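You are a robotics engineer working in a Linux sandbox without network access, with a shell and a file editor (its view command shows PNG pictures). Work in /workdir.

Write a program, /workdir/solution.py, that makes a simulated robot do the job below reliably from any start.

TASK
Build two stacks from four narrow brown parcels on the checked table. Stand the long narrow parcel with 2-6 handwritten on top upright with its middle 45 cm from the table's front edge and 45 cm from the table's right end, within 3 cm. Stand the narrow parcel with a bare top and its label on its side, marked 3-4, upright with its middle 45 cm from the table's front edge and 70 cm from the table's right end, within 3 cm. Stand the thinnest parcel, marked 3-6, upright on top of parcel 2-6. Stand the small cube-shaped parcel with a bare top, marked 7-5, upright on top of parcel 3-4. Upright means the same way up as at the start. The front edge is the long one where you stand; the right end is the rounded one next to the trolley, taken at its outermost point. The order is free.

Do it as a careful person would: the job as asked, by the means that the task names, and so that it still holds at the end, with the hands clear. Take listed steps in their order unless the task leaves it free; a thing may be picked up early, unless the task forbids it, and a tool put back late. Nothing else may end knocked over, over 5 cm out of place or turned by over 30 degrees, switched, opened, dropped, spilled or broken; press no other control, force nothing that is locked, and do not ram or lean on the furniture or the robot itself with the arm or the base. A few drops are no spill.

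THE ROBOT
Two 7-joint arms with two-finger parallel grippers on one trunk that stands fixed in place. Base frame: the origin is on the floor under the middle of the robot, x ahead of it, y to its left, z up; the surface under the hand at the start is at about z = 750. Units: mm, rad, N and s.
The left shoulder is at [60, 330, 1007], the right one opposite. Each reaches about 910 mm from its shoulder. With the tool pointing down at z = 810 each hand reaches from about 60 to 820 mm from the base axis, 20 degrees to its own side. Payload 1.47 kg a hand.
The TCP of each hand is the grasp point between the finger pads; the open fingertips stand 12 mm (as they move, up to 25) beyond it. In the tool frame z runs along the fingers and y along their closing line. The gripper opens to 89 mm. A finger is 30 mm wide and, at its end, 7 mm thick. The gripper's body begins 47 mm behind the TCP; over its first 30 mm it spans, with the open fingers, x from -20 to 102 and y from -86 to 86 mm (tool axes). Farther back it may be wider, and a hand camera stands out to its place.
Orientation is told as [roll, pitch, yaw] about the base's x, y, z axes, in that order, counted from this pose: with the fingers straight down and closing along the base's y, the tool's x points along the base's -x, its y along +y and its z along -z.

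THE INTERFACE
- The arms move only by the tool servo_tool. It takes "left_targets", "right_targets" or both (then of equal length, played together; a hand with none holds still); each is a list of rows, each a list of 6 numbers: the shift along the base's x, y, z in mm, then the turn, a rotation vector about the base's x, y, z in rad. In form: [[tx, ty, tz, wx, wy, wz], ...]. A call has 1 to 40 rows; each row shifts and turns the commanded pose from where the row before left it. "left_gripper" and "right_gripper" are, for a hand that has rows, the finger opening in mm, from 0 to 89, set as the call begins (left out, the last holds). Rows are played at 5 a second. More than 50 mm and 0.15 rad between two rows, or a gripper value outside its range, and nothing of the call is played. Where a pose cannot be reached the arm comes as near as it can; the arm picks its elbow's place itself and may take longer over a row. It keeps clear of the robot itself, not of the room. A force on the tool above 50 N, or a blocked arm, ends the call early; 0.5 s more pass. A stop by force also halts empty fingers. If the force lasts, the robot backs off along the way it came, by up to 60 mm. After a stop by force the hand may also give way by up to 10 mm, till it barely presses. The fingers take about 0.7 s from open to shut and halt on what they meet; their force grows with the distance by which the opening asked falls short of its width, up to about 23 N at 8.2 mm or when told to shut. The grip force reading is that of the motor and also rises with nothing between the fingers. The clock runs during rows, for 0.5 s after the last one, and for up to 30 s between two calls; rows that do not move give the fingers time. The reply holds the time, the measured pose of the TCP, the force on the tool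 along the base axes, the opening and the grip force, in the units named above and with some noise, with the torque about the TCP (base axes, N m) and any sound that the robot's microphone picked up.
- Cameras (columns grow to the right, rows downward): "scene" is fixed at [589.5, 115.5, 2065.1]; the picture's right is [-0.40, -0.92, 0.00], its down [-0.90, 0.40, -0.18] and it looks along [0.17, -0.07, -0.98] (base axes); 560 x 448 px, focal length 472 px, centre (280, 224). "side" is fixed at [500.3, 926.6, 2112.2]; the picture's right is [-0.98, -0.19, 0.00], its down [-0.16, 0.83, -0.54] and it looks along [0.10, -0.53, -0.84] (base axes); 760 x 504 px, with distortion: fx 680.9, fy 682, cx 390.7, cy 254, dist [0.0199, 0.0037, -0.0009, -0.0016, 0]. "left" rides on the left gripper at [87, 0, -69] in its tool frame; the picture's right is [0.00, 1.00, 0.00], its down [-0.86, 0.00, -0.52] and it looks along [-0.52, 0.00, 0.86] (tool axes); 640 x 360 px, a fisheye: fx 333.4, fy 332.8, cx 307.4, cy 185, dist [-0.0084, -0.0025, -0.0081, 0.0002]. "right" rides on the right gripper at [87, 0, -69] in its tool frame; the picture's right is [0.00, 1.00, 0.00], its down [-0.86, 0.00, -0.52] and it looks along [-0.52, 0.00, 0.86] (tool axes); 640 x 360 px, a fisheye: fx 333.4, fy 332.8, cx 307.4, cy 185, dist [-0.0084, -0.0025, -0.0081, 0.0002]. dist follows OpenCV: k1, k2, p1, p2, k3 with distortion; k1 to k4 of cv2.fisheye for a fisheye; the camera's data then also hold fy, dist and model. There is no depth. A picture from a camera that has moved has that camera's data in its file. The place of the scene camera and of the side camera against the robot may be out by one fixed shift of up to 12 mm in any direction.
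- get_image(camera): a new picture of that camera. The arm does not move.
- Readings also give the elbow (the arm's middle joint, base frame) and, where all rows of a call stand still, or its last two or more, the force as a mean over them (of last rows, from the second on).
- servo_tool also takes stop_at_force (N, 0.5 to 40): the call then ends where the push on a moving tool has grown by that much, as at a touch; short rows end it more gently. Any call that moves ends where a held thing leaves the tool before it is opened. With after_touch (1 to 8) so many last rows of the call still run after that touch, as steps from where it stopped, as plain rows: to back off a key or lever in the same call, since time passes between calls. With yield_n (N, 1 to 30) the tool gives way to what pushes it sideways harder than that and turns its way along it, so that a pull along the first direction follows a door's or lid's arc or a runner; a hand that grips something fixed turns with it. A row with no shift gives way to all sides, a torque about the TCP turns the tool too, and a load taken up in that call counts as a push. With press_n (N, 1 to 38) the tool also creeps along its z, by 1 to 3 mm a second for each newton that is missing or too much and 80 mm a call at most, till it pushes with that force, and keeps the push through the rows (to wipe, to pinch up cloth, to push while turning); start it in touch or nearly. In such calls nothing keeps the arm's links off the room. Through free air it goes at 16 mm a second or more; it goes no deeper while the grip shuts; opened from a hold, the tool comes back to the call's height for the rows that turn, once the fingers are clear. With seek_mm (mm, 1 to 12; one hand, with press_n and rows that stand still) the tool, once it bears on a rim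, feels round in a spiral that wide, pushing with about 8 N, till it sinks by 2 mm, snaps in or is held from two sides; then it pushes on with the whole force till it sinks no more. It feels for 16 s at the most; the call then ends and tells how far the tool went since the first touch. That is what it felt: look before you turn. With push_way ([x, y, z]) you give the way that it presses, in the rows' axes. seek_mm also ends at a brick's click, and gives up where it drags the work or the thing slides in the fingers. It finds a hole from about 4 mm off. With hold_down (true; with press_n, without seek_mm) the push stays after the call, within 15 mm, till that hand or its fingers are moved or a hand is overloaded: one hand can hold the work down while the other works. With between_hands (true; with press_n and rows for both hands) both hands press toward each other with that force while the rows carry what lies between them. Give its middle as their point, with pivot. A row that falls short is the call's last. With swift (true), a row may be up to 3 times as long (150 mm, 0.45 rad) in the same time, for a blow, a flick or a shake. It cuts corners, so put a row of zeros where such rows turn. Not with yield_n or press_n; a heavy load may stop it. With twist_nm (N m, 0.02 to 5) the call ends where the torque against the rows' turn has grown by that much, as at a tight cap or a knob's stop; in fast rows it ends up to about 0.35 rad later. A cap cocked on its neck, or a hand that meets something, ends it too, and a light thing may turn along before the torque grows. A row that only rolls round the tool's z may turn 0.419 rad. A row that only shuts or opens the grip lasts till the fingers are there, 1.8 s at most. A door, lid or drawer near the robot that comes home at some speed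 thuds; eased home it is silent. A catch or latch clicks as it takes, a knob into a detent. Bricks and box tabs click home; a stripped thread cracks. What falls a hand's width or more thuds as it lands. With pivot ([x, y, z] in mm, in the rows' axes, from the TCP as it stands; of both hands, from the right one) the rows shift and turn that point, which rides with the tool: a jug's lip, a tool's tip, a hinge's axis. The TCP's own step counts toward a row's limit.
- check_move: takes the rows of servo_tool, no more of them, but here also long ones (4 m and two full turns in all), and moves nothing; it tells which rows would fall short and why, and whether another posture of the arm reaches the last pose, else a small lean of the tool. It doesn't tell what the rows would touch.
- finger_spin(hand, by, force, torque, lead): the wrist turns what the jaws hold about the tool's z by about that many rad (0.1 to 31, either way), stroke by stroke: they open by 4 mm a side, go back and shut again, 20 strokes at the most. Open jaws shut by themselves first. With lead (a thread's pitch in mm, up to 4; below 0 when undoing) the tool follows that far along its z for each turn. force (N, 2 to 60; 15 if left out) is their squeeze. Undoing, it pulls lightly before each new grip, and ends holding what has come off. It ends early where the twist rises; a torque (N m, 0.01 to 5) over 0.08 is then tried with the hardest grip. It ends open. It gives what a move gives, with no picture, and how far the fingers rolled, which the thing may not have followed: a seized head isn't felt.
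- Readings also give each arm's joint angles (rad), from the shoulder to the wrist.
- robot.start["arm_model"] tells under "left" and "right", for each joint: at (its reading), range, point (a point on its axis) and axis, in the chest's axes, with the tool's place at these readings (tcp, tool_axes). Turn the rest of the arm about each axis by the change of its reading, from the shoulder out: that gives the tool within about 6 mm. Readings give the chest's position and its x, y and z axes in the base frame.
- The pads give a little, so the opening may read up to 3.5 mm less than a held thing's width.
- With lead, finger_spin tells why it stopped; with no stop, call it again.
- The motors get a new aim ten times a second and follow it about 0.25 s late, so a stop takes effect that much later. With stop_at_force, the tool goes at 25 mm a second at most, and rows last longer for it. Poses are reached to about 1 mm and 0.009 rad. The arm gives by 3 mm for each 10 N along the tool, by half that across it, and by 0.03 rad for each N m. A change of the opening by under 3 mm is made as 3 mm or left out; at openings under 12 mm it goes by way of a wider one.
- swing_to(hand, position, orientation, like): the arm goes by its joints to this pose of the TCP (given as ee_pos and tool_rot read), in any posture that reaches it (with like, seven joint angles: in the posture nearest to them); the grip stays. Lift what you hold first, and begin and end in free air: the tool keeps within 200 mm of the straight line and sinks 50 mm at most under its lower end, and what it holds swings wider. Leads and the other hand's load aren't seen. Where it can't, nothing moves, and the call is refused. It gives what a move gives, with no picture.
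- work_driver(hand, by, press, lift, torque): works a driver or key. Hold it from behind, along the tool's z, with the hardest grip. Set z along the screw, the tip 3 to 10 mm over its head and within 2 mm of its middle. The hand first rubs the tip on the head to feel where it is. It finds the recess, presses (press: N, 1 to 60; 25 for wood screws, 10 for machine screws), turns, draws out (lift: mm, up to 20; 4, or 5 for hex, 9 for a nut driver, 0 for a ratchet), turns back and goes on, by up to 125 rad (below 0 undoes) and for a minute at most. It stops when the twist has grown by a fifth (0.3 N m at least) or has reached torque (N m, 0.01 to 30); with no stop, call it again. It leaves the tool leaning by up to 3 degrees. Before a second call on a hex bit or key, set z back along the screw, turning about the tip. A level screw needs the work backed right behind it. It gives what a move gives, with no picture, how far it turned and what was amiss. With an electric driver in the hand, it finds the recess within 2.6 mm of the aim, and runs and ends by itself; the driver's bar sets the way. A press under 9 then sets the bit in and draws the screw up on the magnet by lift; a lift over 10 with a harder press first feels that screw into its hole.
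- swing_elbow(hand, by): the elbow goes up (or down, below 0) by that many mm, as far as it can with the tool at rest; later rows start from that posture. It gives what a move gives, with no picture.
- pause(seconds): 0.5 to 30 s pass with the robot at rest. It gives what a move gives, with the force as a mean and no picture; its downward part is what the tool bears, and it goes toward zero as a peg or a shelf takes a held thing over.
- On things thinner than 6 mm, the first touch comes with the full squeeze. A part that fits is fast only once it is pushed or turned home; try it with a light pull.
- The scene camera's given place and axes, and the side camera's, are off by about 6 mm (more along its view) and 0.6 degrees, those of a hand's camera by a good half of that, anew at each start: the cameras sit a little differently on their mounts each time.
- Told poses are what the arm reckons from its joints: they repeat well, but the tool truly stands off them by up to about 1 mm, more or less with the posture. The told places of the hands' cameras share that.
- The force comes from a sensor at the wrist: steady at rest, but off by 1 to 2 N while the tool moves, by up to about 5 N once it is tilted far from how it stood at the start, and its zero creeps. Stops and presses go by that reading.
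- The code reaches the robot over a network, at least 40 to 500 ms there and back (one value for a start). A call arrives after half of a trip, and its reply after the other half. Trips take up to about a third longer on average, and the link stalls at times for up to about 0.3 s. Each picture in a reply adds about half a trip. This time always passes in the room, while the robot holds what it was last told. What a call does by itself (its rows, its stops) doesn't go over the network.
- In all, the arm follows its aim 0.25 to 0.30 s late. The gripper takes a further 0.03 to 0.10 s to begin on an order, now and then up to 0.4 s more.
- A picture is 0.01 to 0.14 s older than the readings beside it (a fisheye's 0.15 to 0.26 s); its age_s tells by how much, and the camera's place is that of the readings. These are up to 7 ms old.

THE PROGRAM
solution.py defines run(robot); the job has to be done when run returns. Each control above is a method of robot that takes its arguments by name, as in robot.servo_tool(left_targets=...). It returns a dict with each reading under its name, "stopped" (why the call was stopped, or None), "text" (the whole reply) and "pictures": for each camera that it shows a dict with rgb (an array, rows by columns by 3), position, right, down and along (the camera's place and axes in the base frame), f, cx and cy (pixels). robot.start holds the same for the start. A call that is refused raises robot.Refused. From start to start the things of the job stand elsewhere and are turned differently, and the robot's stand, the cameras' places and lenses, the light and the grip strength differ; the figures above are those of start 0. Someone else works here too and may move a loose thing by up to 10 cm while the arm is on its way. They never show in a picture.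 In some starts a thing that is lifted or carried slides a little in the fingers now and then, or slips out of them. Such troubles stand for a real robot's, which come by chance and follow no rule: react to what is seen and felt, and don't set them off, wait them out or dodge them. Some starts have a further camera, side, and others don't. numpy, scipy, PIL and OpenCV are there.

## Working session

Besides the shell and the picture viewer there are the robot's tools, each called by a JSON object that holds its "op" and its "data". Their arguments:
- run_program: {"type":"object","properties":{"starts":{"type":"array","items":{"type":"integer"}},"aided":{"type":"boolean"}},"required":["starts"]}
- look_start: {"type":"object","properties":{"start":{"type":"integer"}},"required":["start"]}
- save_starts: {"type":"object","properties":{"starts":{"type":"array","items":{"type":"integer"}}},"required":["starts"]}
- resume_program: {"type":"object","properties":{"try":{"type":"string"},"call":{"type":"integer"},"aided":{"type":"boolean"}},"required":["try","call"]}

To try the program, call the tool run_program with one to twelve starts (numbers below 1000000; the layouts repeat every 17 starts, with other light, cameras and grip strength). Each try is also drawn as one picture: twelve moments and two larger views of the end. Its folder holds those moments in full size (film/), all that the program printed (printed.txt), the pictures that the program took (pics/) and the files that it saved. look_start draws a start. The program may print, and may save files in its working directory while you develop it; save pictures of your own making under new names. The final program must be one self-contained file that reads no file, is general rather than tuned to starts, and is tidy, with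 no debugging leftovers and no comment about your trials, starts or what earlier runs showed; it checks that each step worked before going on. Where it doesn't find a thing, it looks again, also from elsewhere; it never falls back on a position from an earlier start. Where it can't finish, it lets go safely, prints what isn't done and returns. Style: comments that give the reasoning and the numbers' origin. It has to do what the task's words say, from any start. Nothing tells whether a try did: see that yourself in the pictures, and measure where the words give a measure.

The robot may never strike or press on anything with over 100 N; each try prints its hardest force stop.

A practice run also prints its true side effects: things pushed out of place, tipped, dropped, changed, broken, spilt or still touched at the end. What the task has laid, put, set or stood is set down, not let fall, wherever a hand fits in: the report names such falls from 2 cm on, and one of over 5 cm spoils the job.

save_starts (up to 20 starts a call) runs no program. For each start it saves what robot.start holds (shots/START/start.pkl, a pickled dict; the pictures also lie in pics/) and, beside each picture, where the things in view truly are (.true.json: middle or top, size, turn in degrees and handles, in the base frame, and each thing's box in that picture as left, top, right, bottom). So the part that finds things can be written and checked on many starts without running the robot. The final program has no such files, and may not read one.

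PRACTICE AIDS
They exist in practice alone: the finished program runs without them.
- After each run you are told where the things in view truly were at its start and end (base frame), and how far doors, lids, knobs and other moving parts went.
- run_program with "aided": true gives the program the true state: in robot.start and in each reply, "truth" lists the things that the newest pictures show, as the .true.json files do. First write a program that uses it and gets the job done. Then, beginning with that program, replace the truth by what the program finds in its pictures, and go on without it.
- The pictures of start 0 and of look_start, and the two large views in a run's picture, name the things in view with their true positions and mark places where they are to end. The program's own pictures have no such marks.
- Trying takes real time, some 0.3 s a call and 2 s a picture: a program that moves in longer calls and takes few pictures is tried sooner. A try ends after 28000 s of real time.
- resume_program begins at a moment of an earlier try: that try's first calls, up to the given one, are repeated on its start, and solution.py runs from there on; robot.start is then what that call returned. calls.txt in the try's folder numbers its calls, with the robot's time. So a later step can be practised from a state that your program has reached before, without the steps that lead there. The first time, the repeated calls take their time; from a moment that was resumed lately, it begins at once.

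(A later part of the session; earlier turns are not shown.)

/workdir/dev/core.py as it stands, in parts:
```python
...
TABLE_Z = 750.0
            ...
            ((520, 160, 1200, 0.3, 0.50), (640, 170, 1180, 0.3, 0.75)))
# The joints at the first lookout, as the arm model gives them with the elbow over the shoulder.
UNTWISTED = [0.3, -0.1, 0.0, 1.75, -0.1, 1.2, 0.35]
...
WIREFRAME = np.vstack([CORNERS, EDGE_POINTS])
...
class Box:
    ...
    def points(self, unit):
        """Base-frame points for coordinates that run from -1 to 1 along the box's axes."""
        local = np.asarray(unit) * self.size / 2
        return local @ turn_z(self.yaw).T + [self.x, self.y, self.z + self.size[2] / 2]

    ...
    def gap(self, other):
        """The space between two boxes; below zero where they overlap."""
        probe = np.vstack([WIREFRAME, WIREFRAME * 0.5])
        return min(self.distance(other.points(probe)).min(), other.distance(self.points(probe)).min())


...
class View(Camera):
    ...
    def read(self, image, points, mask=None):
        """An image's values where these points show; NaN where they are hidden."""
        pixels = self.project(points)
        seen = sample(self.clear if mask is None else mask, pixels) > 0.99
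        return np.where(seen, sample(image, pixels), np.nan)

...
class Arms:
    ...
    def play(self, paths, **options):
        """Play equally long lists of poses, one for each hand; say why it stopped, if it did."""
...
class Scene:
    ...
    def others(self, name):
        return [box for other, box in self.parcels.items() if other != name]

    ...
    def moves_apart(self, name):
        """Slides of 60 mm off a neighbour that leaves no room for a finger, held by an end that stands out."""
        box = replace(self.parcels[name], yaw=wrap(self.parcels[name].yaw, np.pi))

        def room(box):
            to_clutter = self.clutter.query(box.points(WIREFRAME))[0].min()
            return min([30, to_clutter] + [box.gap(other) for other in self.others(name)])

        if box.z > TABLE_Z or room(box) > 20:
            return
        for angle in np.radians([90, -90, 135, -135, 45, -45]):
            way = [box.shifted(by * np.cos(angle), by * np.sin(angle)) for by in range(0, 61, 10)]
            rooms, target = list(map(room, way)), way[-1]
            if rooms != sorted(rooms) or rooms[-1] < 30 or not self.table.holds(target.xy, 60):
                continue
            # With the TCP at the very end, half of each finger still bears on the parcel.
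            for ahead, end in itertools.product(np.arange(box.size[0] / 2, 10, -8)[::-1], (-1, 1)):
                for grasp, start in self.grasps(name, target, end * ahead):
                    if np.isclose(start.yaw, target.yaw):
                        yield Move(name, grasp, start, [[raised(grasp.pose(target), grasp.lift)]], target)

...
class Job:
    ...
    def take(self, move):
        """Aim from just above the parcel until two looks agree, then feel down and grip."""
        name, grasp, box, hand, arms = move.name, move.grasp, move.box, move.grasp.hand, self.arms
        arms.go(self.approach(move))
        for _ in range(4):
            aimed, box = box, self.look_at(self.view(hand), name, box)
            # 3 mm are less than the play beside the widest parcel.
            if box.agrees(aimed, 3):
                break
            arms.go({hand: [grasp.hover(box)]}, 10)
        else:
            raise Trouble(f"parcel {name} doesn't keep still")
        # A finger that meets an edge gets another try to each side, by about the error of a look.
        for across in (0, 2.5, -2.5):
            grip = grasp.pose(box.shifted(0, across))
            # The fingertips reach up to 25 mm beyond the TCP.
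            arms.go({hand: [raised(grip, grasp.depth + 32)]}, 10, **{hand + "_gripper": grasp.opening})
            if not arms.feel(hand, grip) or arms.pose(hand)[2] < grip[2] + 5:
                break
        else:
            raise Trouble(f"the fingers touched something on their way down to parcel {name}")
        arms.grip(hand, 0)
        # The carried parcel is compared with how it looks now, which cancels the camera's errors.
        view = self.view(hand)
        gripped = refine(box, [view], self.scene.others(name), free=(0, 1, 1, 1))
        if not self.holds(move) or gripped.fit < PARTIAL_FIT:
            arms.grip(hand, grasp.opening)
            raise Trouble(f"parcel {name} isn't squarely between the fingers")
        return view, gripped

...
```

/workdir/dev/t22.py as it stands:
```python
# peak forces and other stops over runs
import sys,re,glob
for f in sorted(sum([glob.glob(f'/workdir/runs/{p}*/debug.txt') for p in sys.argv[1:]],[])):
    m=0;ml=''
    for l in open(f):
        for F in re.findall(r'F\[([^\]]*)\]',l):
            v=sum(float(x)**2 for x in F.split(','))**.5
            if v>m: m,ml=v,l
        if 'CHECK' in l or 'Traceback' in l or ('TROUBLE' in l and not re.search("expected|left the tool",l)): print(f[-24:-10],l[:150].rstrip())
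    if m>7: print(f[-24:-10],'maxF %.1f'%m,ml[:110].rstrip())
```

```bash
cd /workdir && cp dev/core.py solution.py; python3 dev/t22.py 024; for r in 285 289; do grep -A12 "^PLAN.*\(3-4\|7-5\)" runs/024_start$r/debug.txt | grep "#\|GRIP\|TROU" | grep -v " r n" | cut -c1-110; done | head -60
```

```text
s/024_start285 TROUBLE in take the fingers touched something on their way down to parcel 7-5
s/024_start285 TROUBLE in take the fingers touched something on their way down to parcel 7-5
s/024_start285 TROUBLE in take the fingers touched something on their way down to parcel 7-5
s/024_start285 TROUBLE in take the fingers touched something on their way down to parcel 7-5
s/024_start285 TROUBLE in take the fingers touched something on their way down to parcel 7-5
s/024_start285 TROUBLE in take the fingers touched something on their way down to parcel 7-5
s/024_start285 TROUBLE in take the fingers touched something on their way down to parcel 7-5
s/024_start285 TROUBLE in take the fingers touched something on their way down to parcel 7-5
s/024_start285 TROUBLE in take the fingers touched something on their way down to parcel 7-5
s/024_start285 TROUBLE in take the fingers touched something on their way down to parcel 7-5
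s/024_start285 TROUBLE in take the fingers touched something on their way down to parcel 7-5
s/024_start285 TROUBLE in take the fingers touched something on their way down to parcel 7-5
s/024_start285 TROUBLE in take the fingers touched something on their way down to parcel 7-5
  #36 63.1 l n2 [486.7, 188.6, 915.3] F[0.0, -0.1, -0.1] w88.8 
  #38 64.8 l n3 [486.2, 188.6, 902.0] F[-0.1, -0.1, 0.2] w88.8 
  #39 66.7 l n13 [486.3, 187.6, 883.9] F[-0.1, 0.0, -0.1] w88.8 stopped in row 6 (left hand): the force on the
  #40 68.0 l n3 [486.1, 192.1, 902.7] F[0.0, 0.0, 0.1] w88.8 
  #41 69.8 l n13 [486.2, 191.6, 886.1] F[-0.3, 0.4, 1.4] w88.8 stopped in row 6 (left hand): the force on the 
  #42 71.1 l n3 [485.4, 186.6, 902.4] F[0.0, -0.1, -0.1] w88.8 
  #43 74.5 l n13 [485.2, 186.7, 837.9] F[0.0, -0.2, 0.0] w88.8 
  #44 76.2 l n3 [485.9, 186.1, 840.5] F[-1.6, 0.7, 4.3] w78.3 
GRIPPED 3-4 (485.9,183.6,747.5,1.4 f0.78 h120) true [487.0, 186.0] z750.0 yaw-90.0 tilt0
  #74 123.1 l n2 [548.4, 386.2, 885.1] F[0.1, 0.1, 0.0] w88.8 
  #76 124.9 l n3 [548.3, 385.7, 871.6] F[0.0, -0.1, 0.0] w88.8 
  #77 126.7 l n13 [548.0, 387.1, 856.5] F[-0.3, -0.2, 0.7] w88.8 stopped in row 5 (left hand): the force on th
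  #78 128.0 l n3 [546.1, 385.9, 871.8] F[0.1, 0.1, -0.1] w88.8 
  #79 129.7 l n13 [546.1, 386.8, 856.7] F[0.0, -0.1, 0.7] w88.8 stopped in row 5 (left hand): the force on the
  #80 131.1 l n3 [550.3, 384.5, 871.8] F[0.1, 0.0, 0.0] w88.8 
  #81 132.8 l n13 [550.5, 384.5, 856.2] F[-0.4, -0.2, 1.3] w88.8 stopped in row 5 (left hand): the force on th
TROUBLE in take the fingers touched something on their way down to parcel 7-5
  #93 154.1 l n3 [548.1, 385.4, 885.0] F[0.0, 0.1, 0.1] w88.8 
  #95 155.8 l n3 [547.6, 386.3, 872.5] F[0.0, -0.2, 0.0] w88.8 
  #96 157.5 l n13 [547.5, 386.8, 856.3] F[-0.7, -0.1, 1.2] w88.8 stopped in row 5 (left hand): the force on th
  #97 158.8 l n3 [546.0, 386.9, 872.1] F[0.1, 0.1, 0.0] w88.8 
  #98 160.6 l n13 [546.0, 387.4, 856.4] F[-0.5, 0.0, 0.6] w88.8 stopped in row 5 (left hand): the force on the
  #99 161.9 l n3 [550.6, 384.4, 872.2] F[0.0, 0.0, 0.1] w88.8 
  #100 163.7 l n13 [550.7, 384.8, 856.6] F[-0.2, -0.3, 0.9] w88.8 stopped in row 6 (left hand): the force on t
TROUBLE in take the fingers touched something on their way down to parcel 7-5
  #110 181.9 l n3 [548.4, 385.8, 885.2] F[0.1, 0.1, 0.2] w88.8 
  #112 183.6 l n3 [548.8, 385.6, 871.8] F[0.2, 0.0, 0.1] w88.8 
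  #113 185.2 l n13 [548.5, 386.2, 856.7] F[-0.4, -0.2, 1.1] w88.8 stopped in row 5 (left hand): the force on t
  #114 186.6 l n3 [547.0, 388.0, 872.1] F[0.3, 0.1, 0.0] w88.8 
  #115 188.3 l n13 [547.4, 387.6, 856.5] F[0.0, 0.1, 1.2] w88.8 stopped in row 5 (left hand): the force on the
  #116 189.6 l n3 [550.1, 385.0, 872.5] F[0.2, 0.1, 0.1] w88.8 
  #117 191.4 l n13 [550.7, 384.9, 856.7] F[-0.1, -0.1, 0.7] w88.8 stopped in row 5 (left hand): the force on t
TROUBLE in take the fingers touched something on their way down to parcel 7-5
  #127 209.0 l n3 [548.8, 386.1, 885.1] F[0.2, 0.0, 0.2] w88.8 
  #129 210.7 l n3 [548.6, 385.6, 872.0] F[0.3, 0.0, 0.2] w88.8 
  #130 212.4 l n13 [548.6, 386.1, 856.4] F[-0.1, 0.0, 0.9] w88.8 stopped in row 5 (left hand): the force on th
  #131 213.7 l n3 [547.0, 387.9, 872.1] F[0.3, 0.1, 0.1] w88.8 
  #132 215.4 l n13 [547.4, 387.9, 856.0] F[0.1, 0.0, 0.2] w88.8 stopped in row 5 (left hand): the force on the
  #133 216.8 l n3 [550.8, 384.5, 872.4] F[0.3, 0.1, 0.2] w88.8 
  #134 218.5 l n13 [551.1, 384.8, 856.7] F[0.4, 0.1, 0.4] w88.8 stopped in row 5 (left hand): the force on the
TROUBLE in take the fingers touched something on their way down to parcel 7-5
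  #144 236.7 l n3 [549.8, 385.8, 885.2] F[0.3, 0.1, 0.3] w88.8 
  #146 238.4 l n3 [549.7, 385.4, 872.2] F[0.3, 0.1, 0.4] w88.8 
  #147 240.2 l n13 [549.7, 386.1, 856.8] F[0.3, 0.1, 0.6] w88.8 stopped in row 5 (left hand): the force on the
  #148 241.6 l n3 [549.1, 386.5, 872.0] F[0.2, 0.0, 0.0] w88.8 
  #149 243.2 l n13 [548.8, 386.9, 856.6] F[-0.2, 0.1, 1.1] w88.8 stopped in row 5 (left hand): the force on th
  #150 244.6 l n3 [552.4, 384.3, 871.9] F[0.1, 0.0, 0.2] w88.8 
  #151 246.3 l n13 [552.8, 384.3, 856.6] F[0.0, 0.1, 1.2] w88.8 stopped in row 5 (left hand): the force on the
TROUBLE in take the fingers touched something on their way down to parcel 7-5
  #162 266.0 l n3 [550.6, 386.0, 885.3] F[0.2, 0.3, 0.4] w88.8 
  #164 267.7 l n3 [550.6, 386.0, 872.6] F[0.4, 0.1, 0.2] w88.8 
  #165 269.4 l n13 [550.5, 385.5, 856.2] F[-0.4, -0.1, 1.3] w88.8 stopped in row 5 (left hand): the force on t
  #166 270.8 l n3 [548.4, 387.9, 872.3] F[0.4, -0.1, 0.1] w88.8 
  #167 272.7 l n13 [548.6, 387.9, 854.8] F[0.2, 0.1, 0.3] w88.8 stopped in row 6 (left hand): the force on the
  #168 274.1 l n3 [552.8, 384.1, 872.3] F[0.3, 0.1, 0.3] w88.8 
  #169 275.9 l n13 [552.1, 384.1, 856.3] F[-0.1, -0.4, 1.7] w88.8 stopped in row 6 (left hand): the force on t
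TROUBLE in take the fingers touched something on their way down to parcel 7-5
  #179 293.8 l n3 [553.7, 385.3, 885.0] F[0.4, 0.3, 0.3] w88.8 
  #181 295.4 l n3 [552.2, 385.1, 872.1] F[0.3, 0.2, 0.4] w88.8 
  #182 297.1 l n13 [551.8, 385.1, 857.0] F[-0.1, 0.2, 0.8] w88.8 stopped in row 5 (left hand): the force on th
```

```bash
cd /workdir && python3 - <<'E'
s=open('dev/core.py').read()
def rep(a,b,n=1):
    global s
    assert s.count(a)==n,(a,s.count(a))
    s=s.replace(a,b)
rep('''        # A finger that meets an edge gets another try to each side, by about the error of a look.
        for across in (0, 2.5, -2.5):''','''        # If a finger meets an edge, try again to either side, in steps smaller than the fingers' play.
        for across in (0, 2.5, -2.5, 5, -5):''')
rep('''# The joints at the first lookout, as the arm model gives them with the elbow over the shoulder.''',
    '''# The joint angles of either arm at the first lookout, with the elbow over the shoulder.''')
rep('''        def room(box):
            to_clutter = self.clutter.query(box.points(WIREFRAME))[0].min()
            return min([30, to_clutter] + [box.gap(other) for other in self.others(name)])

        if box.z > TABLE_Z or room(box) > 20:
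            return
''','''        def room(place):
            """The gap around the parcel, up to the 30 mm that are ample for an open finger."""
            to_clutter = self.clutter.query(place.points(WIREFRAME))[0].min()
            return min([30, to_clutter] + [place.gap(other) for other in self.others(name)])

        # From 20 mm on an ordinary grasp fits in.
        if box.z > TABLE_Z or room(box) > 20:
            return
''')
rep('''            # With the TCP at the very end, half of each finger still bears on the parcel.
''','''            # As near to the middle as the fingers fit in; at the very end half of each still bears.
''')
open('dev/core.py','w').write(s)
E
diff dev/core_v4.py dev/core.py | grep '^>' | cut -c3- | sed -n '1,200p' | grep -n "" | sed -n '52,100p' | cut -d: -f2-; awk 'length>120' dev/core.py; cp dev/core.py solution.py; python3 -c "
import ast,re
src=open('solution.py').read(); t=ast.parse(src)
names={n.name for n in ast.walk(t) if isinstance(n,(ast.FunctionDef,ast.ClassDef))}|{x.id for n in t.body if isinstance(n,ast.Assign) for g in n.targets for x in ast.walk(g) if isinstance(x,ast.Name)}
print([n for n in names if len(re.findall(r'\b'+n+r'\b',src))<2], 'open(' in src, 'truth' in src)"; wc -l solution.py
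```

```text
                    grasp = Grasp(hand, lean, depth, opening, ahead)
    def moves_apart(self, name):
        """Slides of 60 mm off a neighbour that leaves no room for a finger, held by an end that stands out."""
        box = replace(self.parcels[name], yaw=wrap(self.parcels[name].yaw, np.pi))

        def room(place):
            """The gap around the parcel, up to the 30 mm that are ample for an open finger."""
            to_clutter = self.clutter.query(place.points(WIREFRAME))[0].min()
            return min([30, to_clutter] + [place.gap(other) for other in self.others(name)])

        # From 20 mm on an ordinary grasp fits in.
        if box.z > TABLE_Z or room(box) > 20:
            return
        for angle in np.radians([90, -90, 135, -135, 45, -45]):
            way = [box.shifted(by * np.cos(angle), by * np.sin(angle)) for by in range(0, 61, 10)]
            rooms, target = list(map(room, way)), way[-1]
            if rooms != sorted(rooms) or rooms[-1] < 30 or not self.table.holds(target.xy, 60):
                continue
            # As near to the middle as the fingers fit in; at the very end half of each still bears.
            for ahead, end in itertools.product(np.arange(box.size[0] / 2, 10, -8)[::-1], (-1, 1)):
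                for grasp, start in self.grasps(name, target, end * ahead):
                    if np.isclose(start.yaw, target.yaw):
                        yield Move(name, grasp, start, [[raised(grasp.pose(target), grasp.lift)]], target)

        options += [(itertools.chain(self.moves_aside(name), self.moves_apart(name)), detours - 1)
                    for name in sorted(bare, key=self.is_done) if detours and name != last]
                    if pose is LOOKOUTS[0][0]:
                        self.arms.untwist(hand)
    def approach(self, move):
        """Routes that bring one hand over the parcel and the other out of its way."""
        aims = {hand: mirrored(hand, PARKED) for hand in SIDE}
        aims[move.grasp.hand] = move.grasp.hover(move.box)
        return {hand: self.route(hand, aim) for hand, aim in aims.items()}

        """Ask the robot whether its arms can follow a move."""
        routes, grasp, grip = self.approach(move), move.grasp, move.grasp.pose(move.box)
        routes[grasp.hand] += [grip, raised(grip, grasp.lift), *sum(move.legs, []), grasp.pose(move.target)]
        return self.arms.can_go(routes)
        arms.go(self.approach(move))
        # If a finger meets an edge, try again to either side, in steps smaller than the fingers' play.
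        for across in (0, 2.5, -2.5, 5, -5):
            grip = grasp.pose(box.shifted(0, across))
            # The fingertips reach up to 25 mm beyond the TCP.
            arms.go({hand: [raised(grip, grasp.depth + 32)]}, 10, **{hand + "_gripper": grasp.opening})
            if not arms.feel(hand, grip) or arms.pose(hand)[2] < grip[2] + 5:
                break
        else:
        legs = [[raised(start, move.grasp.lift)]] + move.legs
[] False False
1160 solution.py
```

```bash
cd /workdir && cmp dev/core.py solution.py && echo same && wc -l solution.py && python3 -m py_compile solution.py && sed -n 1,200p solution.py
```

```text
same
1160 solution.py
"""Build two stacks from four narrow parcels on the checked table.

The hand cameras measure the table's edges and fit a box to each parcel.  The program then
makes one checked move at a time, always the next one that the latest measurements call
for, so a parcel that was shifted or has slipped is simply found and taken again.

Units are mm and rad, in the robot's base frame.
"""
import itertools
from contextlib import suppress
from dataclasses import dataclass, replace

import cv2
import numpy as np
from scipy.spatial import cKDTree
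from scipy.spatial.transform import Rotation

# ---------------------------------------------------------------------------- the job

TABLE_Z = 750.0
# Length, width and height as the outlines show them.  The edges are rounded and the sides
# bulge, so a parcel is up to BULGE wider between the fingers.
SIZES = {"2-6": (167.0, 66.5, 120.0), "3-4": (146.0, 75.0, 120.0),
         "3-6": (120.0, 47.0, 120.0), "7-5": (91.0, 76.0, 90.0)}
BULGE = 4.0
LABEL_ON_TOP = ("2-6", "3-6")
STANDS_ON = {"3-6": "2-6", "7-5": "3-4"}
FROM_FRONT = 450.0
FROM_RIGHT_END = {"2-6": 450.0, "3-4": 700.0}
# In front, the cloth's skirt stands out about 40 mm from the table top, and either can be taken
# for the table's edge.  Measured from halfway between them, a stack is within 30 mm by both.
TO_MID_SKIRT = 22.0
# That leaves 8 mm for errors; a base further off than PLACED is set again.
PLACED = 5.0
# A load this far off its base's middle is only a third of the way to that base's side.
CENTRED = 12.0

# -------------------------------------------------------------------------- the robot

OPEN = 89.0
SHOULDERS = {"left": np.array([60.0, 330.0, 1007.0]), "right": np.array([60.0, -330.0, 1007.0])}
SIDE = {"left": 1, "right": -1}
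TOOL_AT_ZERO = np.diag([-1.0, 1.0, -1.0])
# The stacks are only in reach with the fingers leaning forward.  From 20 degrees on the camera
# also looks about straight down; the more lean, the shallower the grip.
LEANS = np.radians([*np.arange(20, 48, 2.5), 15, 10, 5, 0])
# From this height over a parcel's top its outline is in the picture and the fingers are clear.
HOVER = 45.0
# Carrying height: room for a parcel to slide, and no fall to speak of if it slips out.
LIFT = 28.0
# An empty hand travels 70 mm over the taller stack.
TRANSIT_Z = TABLE_Z + 240 + 70
# Poses of the left hand as (x, y, z, heading, lean); the right hand mirrors them.  In each pair of
# lookouts the first shows the front edge and the front row, the second the right end and the stacks.
PARKED = (440, 350, 1130, 0, 0.35)
LOOKOUTS = (((560, 190, 1150, 0, 0.35), (690, 230, 1150, 0, 0.70)),
            ((500, 380, 1170, -0.3, 0.45), (660, 400, 1150, -0.3, 0.70)),
            ((520, 160, 1200, 0.3, 0.50), (640, 170, 1180, 0.3, 0.75)))
# The joint angles of either arm at the first lookout, with the elbow over the shoulder.
UNTWISTED = [0.3, -0.1, 0.0, 1.75, -0.1, 1.2, 0.35]
# The least contrast across a parcel's outline (see outline_fit): half of what clean cardboard
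# gives, and a third where the fingers or their load hide all but a short piece of it.
GOOD_FIT = 0.65
PARTIAL_FIT = 0.45


# --------------------------------------------------------------------------- geometry

def turn_z(angle):
    """Rotation matrices about z, for one angle or an array of them."""
    c, s = np.cos(angle), np.sin(angle)
    m = np.zeros(np.shape(angle) + (3, 3))
    m[..., 0, 0], m[..., 0, 1], m[..., 1, 0], m[..., 1, 1], m[..., 2, 2] = c, -s, s, c, 1
    return m


def wrap(angle, period=2 * np.pi):
    return (angle + period / 2) % period - period / 2


def ramp(x, zero, one):
    """A soft threshold: 0 at `zero`, 1 at `one`."""
    return np.clip((x - zero) / (one - zero), 0, 1).astype(np.float32)


def climb(score, start, steps, halvings):
    """Maximise `score`, which rates many parameter rows at once, by a pattern search."""
    x = np.array(start, float)
    choices = [(0, -step, step) if step else (0,) for step in steps]
    offsets = np.array(list(itertools.product(*choices)), float)
    for _ in range(halvings + 1):
        for _ in range(12):
            values = score(x + offsets)
            best = int(np.argmax(values))
            x += offsets[best]
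            if best == 0:
                break
        offsets /= 2
    return x, float(values[best])


def unit_edges():
    """Points on the 12 edges of a unit box, each with its edge's direction and two faces."""
    eye = np.eye(3)
    rows = []
    for axis, i, j in itertools.product(range(3), (-1, 1), (-1, 1)):
        a, b = i * eye[(axis + 1) % 3], j * eye[(axis + 2) % 3]
        # The very corners are left out: they are dented.
        rows += [(a + b + t * eye[axis], eye[axis], a, b) for t in np.linspace(-0.85, 0.85, 10)]
    rows = np.array(rows)
    return rows[:, 0], rows[:, 1], rows[:, 2:]


EDGE_POINTS, EDGE_ALONG, EDGE_FACES = unit_edges()
CORNERS = np.array(list(itertools.product((-1, 1), repeat=3)), float)
WIREFRAME = np.vstack([CORNERS, EDGE_POINTS])
TOP_FACE = np.array([(u, v, 1) for u in np.linspace(-0.9, 0.9, 60) for v in np.linspace(-0.85, 0.85, 30)])


@dataclass(frozen=True)
class Box:
    """A parcel: the middle of its underside, the direction of its length, and how well it fits."""
    size: tuple
    x: float
    y: float
    z: float
    yaw: float
    fit: float = 0.0

    @property
    def xy(self):
        return np.array([self.x, self.y])

    @property
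    def top(self):
        return self.z + self.size[2]

    def points(self, unit):
        """Base-frame points for coordinates that run from -1 to 1 along the box's axes."""
        local = np.asarray(unit) * self.size / 2
        return local @ turn_z(self.yaw).T + [self.x, self.y, self.z + self.size[2] / 2]

    def distance(self, points):
        """How far points lie outside the box; below zero inside it."""
        beyond = np.abs((points - self.points([0, 0, 0])) @ turn_z(self.yaw)) - np.array(self.size) / 2
        return np.linalg.norm(np.maximum(beyond, 0), axis=-1) + np.minimum(beyond.max(-1), 0)

    def shifted(self, along, across):
        x, y = self.xy + turn_z(self.yaw)[:2, :2] @ [along, across]
        return replace(self, x=x, y=y)

    def carried(self, a, b):
        """The box after the hand that holds it has gone from pose a to pose b."""
        x, y, z = turn_z(b[3] - a[3]) @ ([self.x, self.y, self.z] - a[:3]) + b[:3]
        return replace(self, x=x, y=y, z=z, yaw=self.yaw + b[3] - a[3])

    def offset(self, other):
        return float(np.linalg.norm(self.xy - other.xy))

    def agrees(self, other, within):
        """Whether two measurements differ by less than so many mm, and hundredths of a radian."""
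        turn = abs(wrap(self.yaw - other.yaw, np.pi))
        return self.z == other.z and max(self.offset(other), 100 * turn) < within

    def gap(self, other):
        """The space between two boxes; below zero where they overlap."""
        probe = np.vstack([WIREFRAME, WIREFRAME * 0.5])
        return min(self.distance(other.points(probe)).min(), other.distance(self.points(probe)).min())


@dataclass(frozen=True)
class Table:
    """Table coordinates: distance from the front edge and from the right end."""
    corner: np.ndarray
    yaw: float

    def to_base(self, local):
        return self.corner + np.asarray(local) @ turn_z(self.yaw)[:2, :2].T

    def to_local(self, xy):
        return (xy - self.corner) @ turn_z(self.yaw)[:2, :2]

    def holds(self, xy, margin):
        """Whether places lie on the table: it is 980 mm deep, and its round end falls back 125 mm."""
        back, left = np.moveaxis(self.to_local(xy), -1, 0)
        return (back > margin) & (left > margin + 125 * (back / 490 - 1) ** 2)


# ----------------------------------------------------------------------------- seeing

def sample(image, pixels):
    """Interpolate an image at an array of (column, row) places; zero outside it."""
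    flat = pixels.reshape(-1, 2).astype(np.float32)
    rows = np.concatenate([flat, np.zeros((-len(flat) % 1024 + 1024, 2), np.float32)]).reshape(-1, 1024, 2)
    values = cv2.remap(image, rows, None, cv2.INTER_LINEAR).reshape((-1,) + image.shape[2:])
    return values[:len(flat)].reshape(pixels.shape[:-1] + image.shape[2:])


def table_grid(step, xs, ys):
    x, y = np.meshgrid(np.arange(*xs, step), np.arange(*ys, step), indexing="ij")
```

{"op": "run_program", "data": {"starts": [2001,2002,2003,2004,2005,2006,2007,2008,2009,2010,2011,2012]}}

```text
start 2001: the program ran to its end; ended at 819 s after 486 calls; force stops 0; side effects: parcel near small was dropped, not set down; picture: runs/025_start2001/film.png
truly, at the start (base frame, mm): parcel middle [559.0, -140.0, 810.0], turned -90.0 degrees; sorting table top [910.0, 60.0, 750.0], turned -90.0 degrees; parcel middle [527.0, 123.0, 810.0], turned -90.0 degrees; parcel middle [548.0, -281.0, 810.0], turned -101.0 degrees; parcel middle [569.0, 344.0, 795.0], turned 46.0 degrees
truly, at the end (base frame, mm): parcel middle [759.0, -97.0, 810.0], turned -90.0 degrees; sorting table top [910.0, 60.0, 750.0], turned -90.0 degrees; parcel middle [767.0, 153.0, 810.0], turned -90.0 degrees; parcel middle [760.0, -98.0, 930.0], turned 179.0 degrees; parcel middle [764.0, 302.0, 795.0], turned 90.0 degrees
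truly, parts that move: scanner trigger slides from 0 (shut) to 5 (open) mm: -0 at the start, -0 to -0 on the way, -0 at the end
Looking again: parcel 2-6 isn't where it was expected
Looking again: parcel 2-6 isn't where it was expected
Parcel 3-6 has slid in the fingers; setting it down for a new grip
Looking again: stopped in row 5 (right hand): the held thing left the tool; the commanded pose is now the measured one
Looking again: stopped in row 7 (left hand): the held thing left the tool; the commanded pose is now the measured one
Looking again: parcel 7-5 isn't where it was expected
Looking again: stopped in row 8 (left hand): the held thing left the tool; the commanded pose is now the measured one
Parcel 7-5 has slid in the fingers; setting it down for a new grip
Looking again: stopped in row 8 (left hand): the held thing left the tool; the commanded pose is now the measured one
Looking again: stopped in row 4 (left hand): the held thing left the tool; the commanded pose is now the measured one
Looking again: stopped in row 6 (left hand): the held thing left the tool; the commanded pose is now the measured one
Looking again: stopped in row 9 (left hand): the held thing left the tool; the commanded pose is now the measured one
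Not seen in place: parcel 3-4, 7-5

start 2002: the program ran to its end; ended at 210 s after 123 calls; force stops 0; side effects: none; picture: runs/025_start2002/film.png
truly, at the start (base frame, mm): parcel middle [503.0, -104.0, 810.0], turned -90.0 degrees; sorting table top [910.0, 110.0, 750.0], turned -90.0 degrees; parcel middle [485.0, 181.0, 810.0], turned -90.0 degrees; parcel middle [536.0, -254.0, 810.0], turned -95.0 degrees; parcel middle [541.0, 391.0, 795.0], turned -32.0 degrees
truly, at the end (base frame, mm): parcel middle [760.0, -49.0, 810.0], turned -90.0 degrees; sorting table top [910.0, 110.0, 750.0], turned -90.0 degrees; parcel middle [761.0, 200.0, 810.0], turned -90.0 degrees; parcel middle [761.0, -49.0, 930.0], turned -180.0 degrees; parcel middle [762.0, 199.0, 915.0], turned -91.0 degrees
truly, parts that move: scanner trigger slides from 0 (shut) to 5 (open) mm: -0 at the start, -0 to -0 on the way, -0 at the end
Parcel 2-6 has slid in the fingers; setting it down for a new grip
Looking again: parcel 3-4 isn't where it was expected
Looking again: parcel 3-4 isn't where it was expected
Both stacks stand in place.

start 2003: the program ran to its end; ended at 153 s after 91 calls; force stops 0; side effects: none; picture: runs/025_start2003/film.png
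truly, at the start (base frame, mm): parcel middle [564.0, -79.0, 810.0], turned -90.0 degrees; sorting table top [960.0, 60.0, 750.0], turned -90.0 degrees; parcel middle [542.0, 194.0, 810.0], turned -90.0 degrees; parcel middle [593.0, -309.0, 810.0], turned -22.0 degrees; parcel middle [544.0, 379.0, 795.0], turned -142.0 degrees
truly, at the end (base frame, mm): parcel middle [810.0, -95.0, 810.0], turned -90.0 degrees; sorting table top [960.0, 60.0, 750.0], turned -90.0 degrees; parcel middle [809.0, 155.0, 810.0], turned -90.0 degrees; parcel middle [810.0, -97.0, 930.0], turned 0.0 degrees; parcel middle [809.0, 153.0, 915.0], turned -90.0 degrees
truly, parts that move: scanner trigger slides from 0 (shut) to 5 (open) mm: -0 at the start, -0 to -0 on the way, -0 at the end
Looking again: parcel 7-5 isn't where it was expected
Both stacks stand in place.

start 2004: the program ran to its end; ended at 146 s after 76 calls; force stops 0; side effects: none; picture: runs/025_start2004/film.png
truly, at the start (base frame, mm): parcel middle [555.0, -52.0, 810.0], turned -90.0 degrees; sorting table top [910.0, 110.0, 750.0], turned -90.0 degrees; parcel middle [542.0, 200.0, 810.0], turned -90.0 degrees; parcel middle [539.0, -204.0, 810.0], turned 12.0 degrees; parcel middle [509.0, 404.0, 795.0], turned -2.0 degrees
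truly, at the end (base frame, mm): parcel middle [758.0, -48.0, 810.0], turned -90.0 degrees; sorting table top [910.0, 110.0, 750.0], turned -90.0 degrees; parcel middle [762.0, 201.0, 810.0], turned -90.0 degrees; parcel middle [759.0, -49.0, 930.0], turned 0.0 degrees; parcel middle [763.0, 200.0, 915.0], turned -91.0 degrees
truly, parts that move: scanner trigger slides from 0 (shut) to 5 (open) mm: -0 at the start, -0 to -0 on the way, -0 at the end
Both stacks stand in place.

start 2005: the program ran to its end; ended at 158 s after 80 calls; force stops 0; side effects: none; picture: runs/025_start2005/film.png
truly, at the start (base frame, mm): parcel middle [560.0, -65.0, 810.0], turned -90.0 degrees; sorting table top [960.0, 10.0, 750.0], turned -90.0 degrees; parcel middle [597.0, 140.0, 810.0], turned -90.0 degrees; parcel middle [573.0, -245.0, 810.0], turned 56.0 degrees; parcel middle [608.0, 298.0, 795.0], turned -20.0 degrees
truly, at the end (base frame, mm): parcel middle [809.0, -145.0, 810.0], turned -90.0 degrees; sorting table top [960.0, 10.0, 750.0], turned -90.0 degrees; parcel middle [810.0, 105.0, 810.0], turned -90.0 degrees; parcel middle [807.0, -145.0, 930.0], turned 0.0 degrees; parcel middle [812.0, 105.0, 915.0], turned -91.0 degrees
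truly, parts that move: scanner trigger slides from 0 (shut) to 5 (open) mm: -0 at the start, -0 to -0 on the way, -0 at the end
Both stacks stand in place.

start 2006: the program ran to its end; ended at 127 s after 82 calls; force stops 0; side effects: none; picture: runs/025_start2006/film.png
truly, at the start (base frame, mm): parcel middle [584.0, -19.0, 810.0], turned -90.0 degrees; sorting table top [960.0, 60.0, 750.0], turned -90.0 degrees; parcel middle [565.0, 239.0, 810.0], turned -90.0 degrees; parcel middle [568.0, -224.0, 810.0], turned -43.0 degrees; parcel middle [599.0, 379.0, 795.0], turned -33.0 degrees
truly, at the end (base frame, mm): parcel middle [810.0, -97.0, 810.0], turned -91.0 degrees; sorting table top [960.0, 60.0, 750.0], turned -90.0 degrees; parcel middle [810.0, 154.0, 810.0], turned -90.0 degrees; parcel middle [810.0, -100.0, 930.0], turned -1.0 degrees; parcel middle [812.0, 155.0, 915.0], turned -90.0 degrees
truly, parts that move: scanner trigger slides from 0 (shut) to 5 (open) mm: -0 at the start, -0 to -0 on the way, -0 at the end
Both stacks stand in place.

start 2007: the program ran to its end; ended at 144 s after 78 calls; force stops 0; side effects: none; picture: runs/025_start2007/film.png
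truly, at the start (base frame, mm): parcel middle [496.0, -4.0, 810.0], turned -90.0 degrees; sorting table top [910.0, 60.0, 750.0], turned -90.0 degrees; parcel middle [544.0, 192.0, 810.0], turned -90.0 degrees; parcel middle [530.0, -287.0, 810.0], turned 180.0 degrees; parcel middle [485.0, 365.0, 795.0], turned -106.0 degrees
truly, at the end (base frame, mm): parcel middle [760.0, -98.0, 810.0], turned -90.0 degrees; sorting table top [910.0, 60.0, 750.0], turned -90.0 degrees; parcel middle [760.0, 152.0, 810.0], turned -90.0 degrees; parcel middle [760.0, -99.0, 930.0], turned 180.0 degrees; parcel middle [761.0, 153.0, 915.0], turned -90.0 degrees
truly, parts that move: scanner trigger slides from 0 (shut) to 5 (open) mm: -0 at the start, -0 to -0 on the way, -0 at the end
Both stacks stand in place.

start 2008: the program ran to its end; ended at 140 s after 90 calls; force stops 0; side effects: none; picture: runs/025_start2008/film.png
truly, at the start (base frame, mm): parcel middle [527.0, -69.0, 810.0], turned -90.0 degrees; sorting table top [910.0, 60.0, 750.0], turned -90.0 degrees; parcel middle [506.0, 214.0, 810.0], turned -90.0 degrees; parcel middle [512.0, -201.0, 810.0], turned 171.0 degrees; parcel middle [496.0, 370.0, 795.0], turned 131.0 degrees
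truly, at the end (base frame, mm): parcel middle [760.0, -96.0, 810.0], turned -90.0 degrees; sorting table top [910.0, 60.0, 750.0], turned -90.0 degrees; parcel middle [760.0, 153.0, 810.0], turned -90.0 degrees; parcel middle [760.0, -95.0, 930.0], turned 180.0 degrees; parcel middle [764.0, 152.0, 915.0], turned 90.0 degrees
truly, parts that move: scanner trigger slides from 0 (shut) to 5 (open) mm: -0 at the start, -0 to -0 on the way, -0 at the end
Looking again: parcel 3-4 isn't where it was expected
Both stacks stand in place.

start 2009: the program ran to its end; ended at 181 s after 121 calls; force stops 0; side effects: none; picture: runs/025_start2009/film.png
truly, at the start (base frame, mm): parcel middle [612.0, -127.0, 810.0], turned -90.0 degrees; sorting table top [960.0, 10.0, 750.0], turned -90.0 degrees; parcel middle [539.0, 135.0, 810.0], turned -90.0 degrees; parcel middle [584.0, -287.0, 810.0], turned -24.0 degrees; parcel middle [597.0, 269.0, 795.0], turned 174.0 degrees
truly, at the end (base frame, mm): parcel middle [810.0, -147.0, 810.0], turned -90.0 degrees; sorting table top [960.0, 10.0, 750.0], turned -90.0 degrees; parcel middle [810.0, 103.0, 810.0], turned -90.0 degrees; parcel middle [810.0, -148.0, 930.0], turned 0.0 degrees; parcel middle [809.0, 101.0, 915.0], turned -90.0 degrees
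truly, parts that move: scanner trigger slides from 0 (shut) to 5 (open) mm: -0 at the start, -0 to -0 on the way, -0 at the end
Looking again: parcel 2-6 isn't where it was expected
Looking again: stopped in row 6 (right hand): the held thing left the tool; the commanded pose is now the measured one
Both stacks stand in place.

start 2010: the program ran to its end; ended at 174 s after 103 calls; force stops 0; side effects: none; picture: runs/025_start2010/film.png
truly, at the start (base frame, mm): parcel middle [612.0, -37.0, 810.0], turned -90.0 degrees; sorting table top [1010.0, 60.0, 750.0], turned -90.0 degrees; parcel middle [641.0, 132.0, 810.0], turned -90.0 degrees; parcel middle [622.0, -184.0, 810.0], turned 36.0 degrees; parcel middle [590.0, 406.0, 795.0], turned 70.0 degrees
truly, at the end (base frame, mm): parcel middle [861.0, -97.0, 810.0], turned -90.0 degrees; sorting table top [1010.0, 60.0, 750.0], turned -90.0 degrees; parcel middle [862.0, 149.0, 810.0], turned -90.0 degrees; parcel middle [861.0, -98.0, 930.0], turned 0.0 degrees; parcel middle [862.0, 150.0, 915.0], turned 89.0 degrees
truly, parts that move: scanner trigger slides from 0 (shut) to 5 (open) mm: -0 at the start, -0 to -0 on the way, -0 at the end
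Parcel 7-5 has slid in the fingers; setting it down for a new grip
Looking again: parcel 7-5 isn't where it was expected
Both stacks stand in place.

start 2011: the program ran to its end; ended at 210 s after 131 calls; force stops 0; side effects: none; picture: runs/025_start2011/film.png
truly, at the start (base frame, mm): parcel middle [540.0, 32.0, 810.0], turned -90.0 degrees; sorting table top [960.0, 110.0, 750.0], turned -90.0 degrees; parcel middle [598.0, 229.0, 810.0], turned -90.0 degrees; parcel middle [599.0, -143.0, 810.0], turned -140.0 degrees; parcel middle [566.0, 436.0, 795.0], turned -37.0 degrees
truly, at the end (base frame, mm): parcel middle [811.0, -50.0, 810.0], turned -90.0 degrees; sorting table top [960.0, 110.0, 750.0], turned -90.0 degrees; parcel middle [813.0, 201.0, 810.0], turned -90.0 degrees; parcel middle [811.0, -51.0, 930.0], turned 179.0 degrees; parcel middle [812.0, 201.0, 915.0], turned -91.0 degrees
truly, parts that move: scanner trigger slides from 0 (shut) to 5 (open) mm: -0 at the start, -0 to -0 on the way, -0 at the end
Looking again: parcel 3-4 isn't where it was expected
Looking again: stopped in row 7 (right hand): the held thing left the tool; the commanded pose is now the measured one
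Parcel 7-5 has slid in the fingers; setting it down for a new grip
Looking again: parcel 7-5 isn't where it was expected
Both stacks stand in place.

start 2012: the program ran to its end; ended at 145 s after 82 calls; force stops 0; side effects: none; picture: runs/025_start2012/film.png
truly, at the start (base frame, mm): parcel middle [569.0, -156.0, 810.0], turned -90.0 degrees; sorting table top [960.0, 60.0, 750.0], turned -90.0 degrees; parcel middle [575.0, 163.0, 810.0], turned -90.0 degrees; parcel middle [580.0, -276.0, 810.0], turned 147.0 degrees; parcel middle [526.0, 338.0, 795.0], turned -129.0 degrees
truly, at the end (base frame, mm): parcel middle [810.0, -94.0, 810.0], turned -90.0 degrees; sorting table top [960.0, 60.0, 750.0], turned -90.0 degrees; parcel middle [811.0, 154.0, 810.0], turned -90.0 degrees; parcel middle [811.0, -95.0, 930.0], turned -180.0 degrees; parcel middle [810.0, 152.0, 915.0], turned -90.0 degrees
truly, parts that move: scanner trigger slides from 0 (shut) to 5 (open) mm: -0 at the start, -0 to -0 on the way, -0 at the end
Both stacks stand in place.
```

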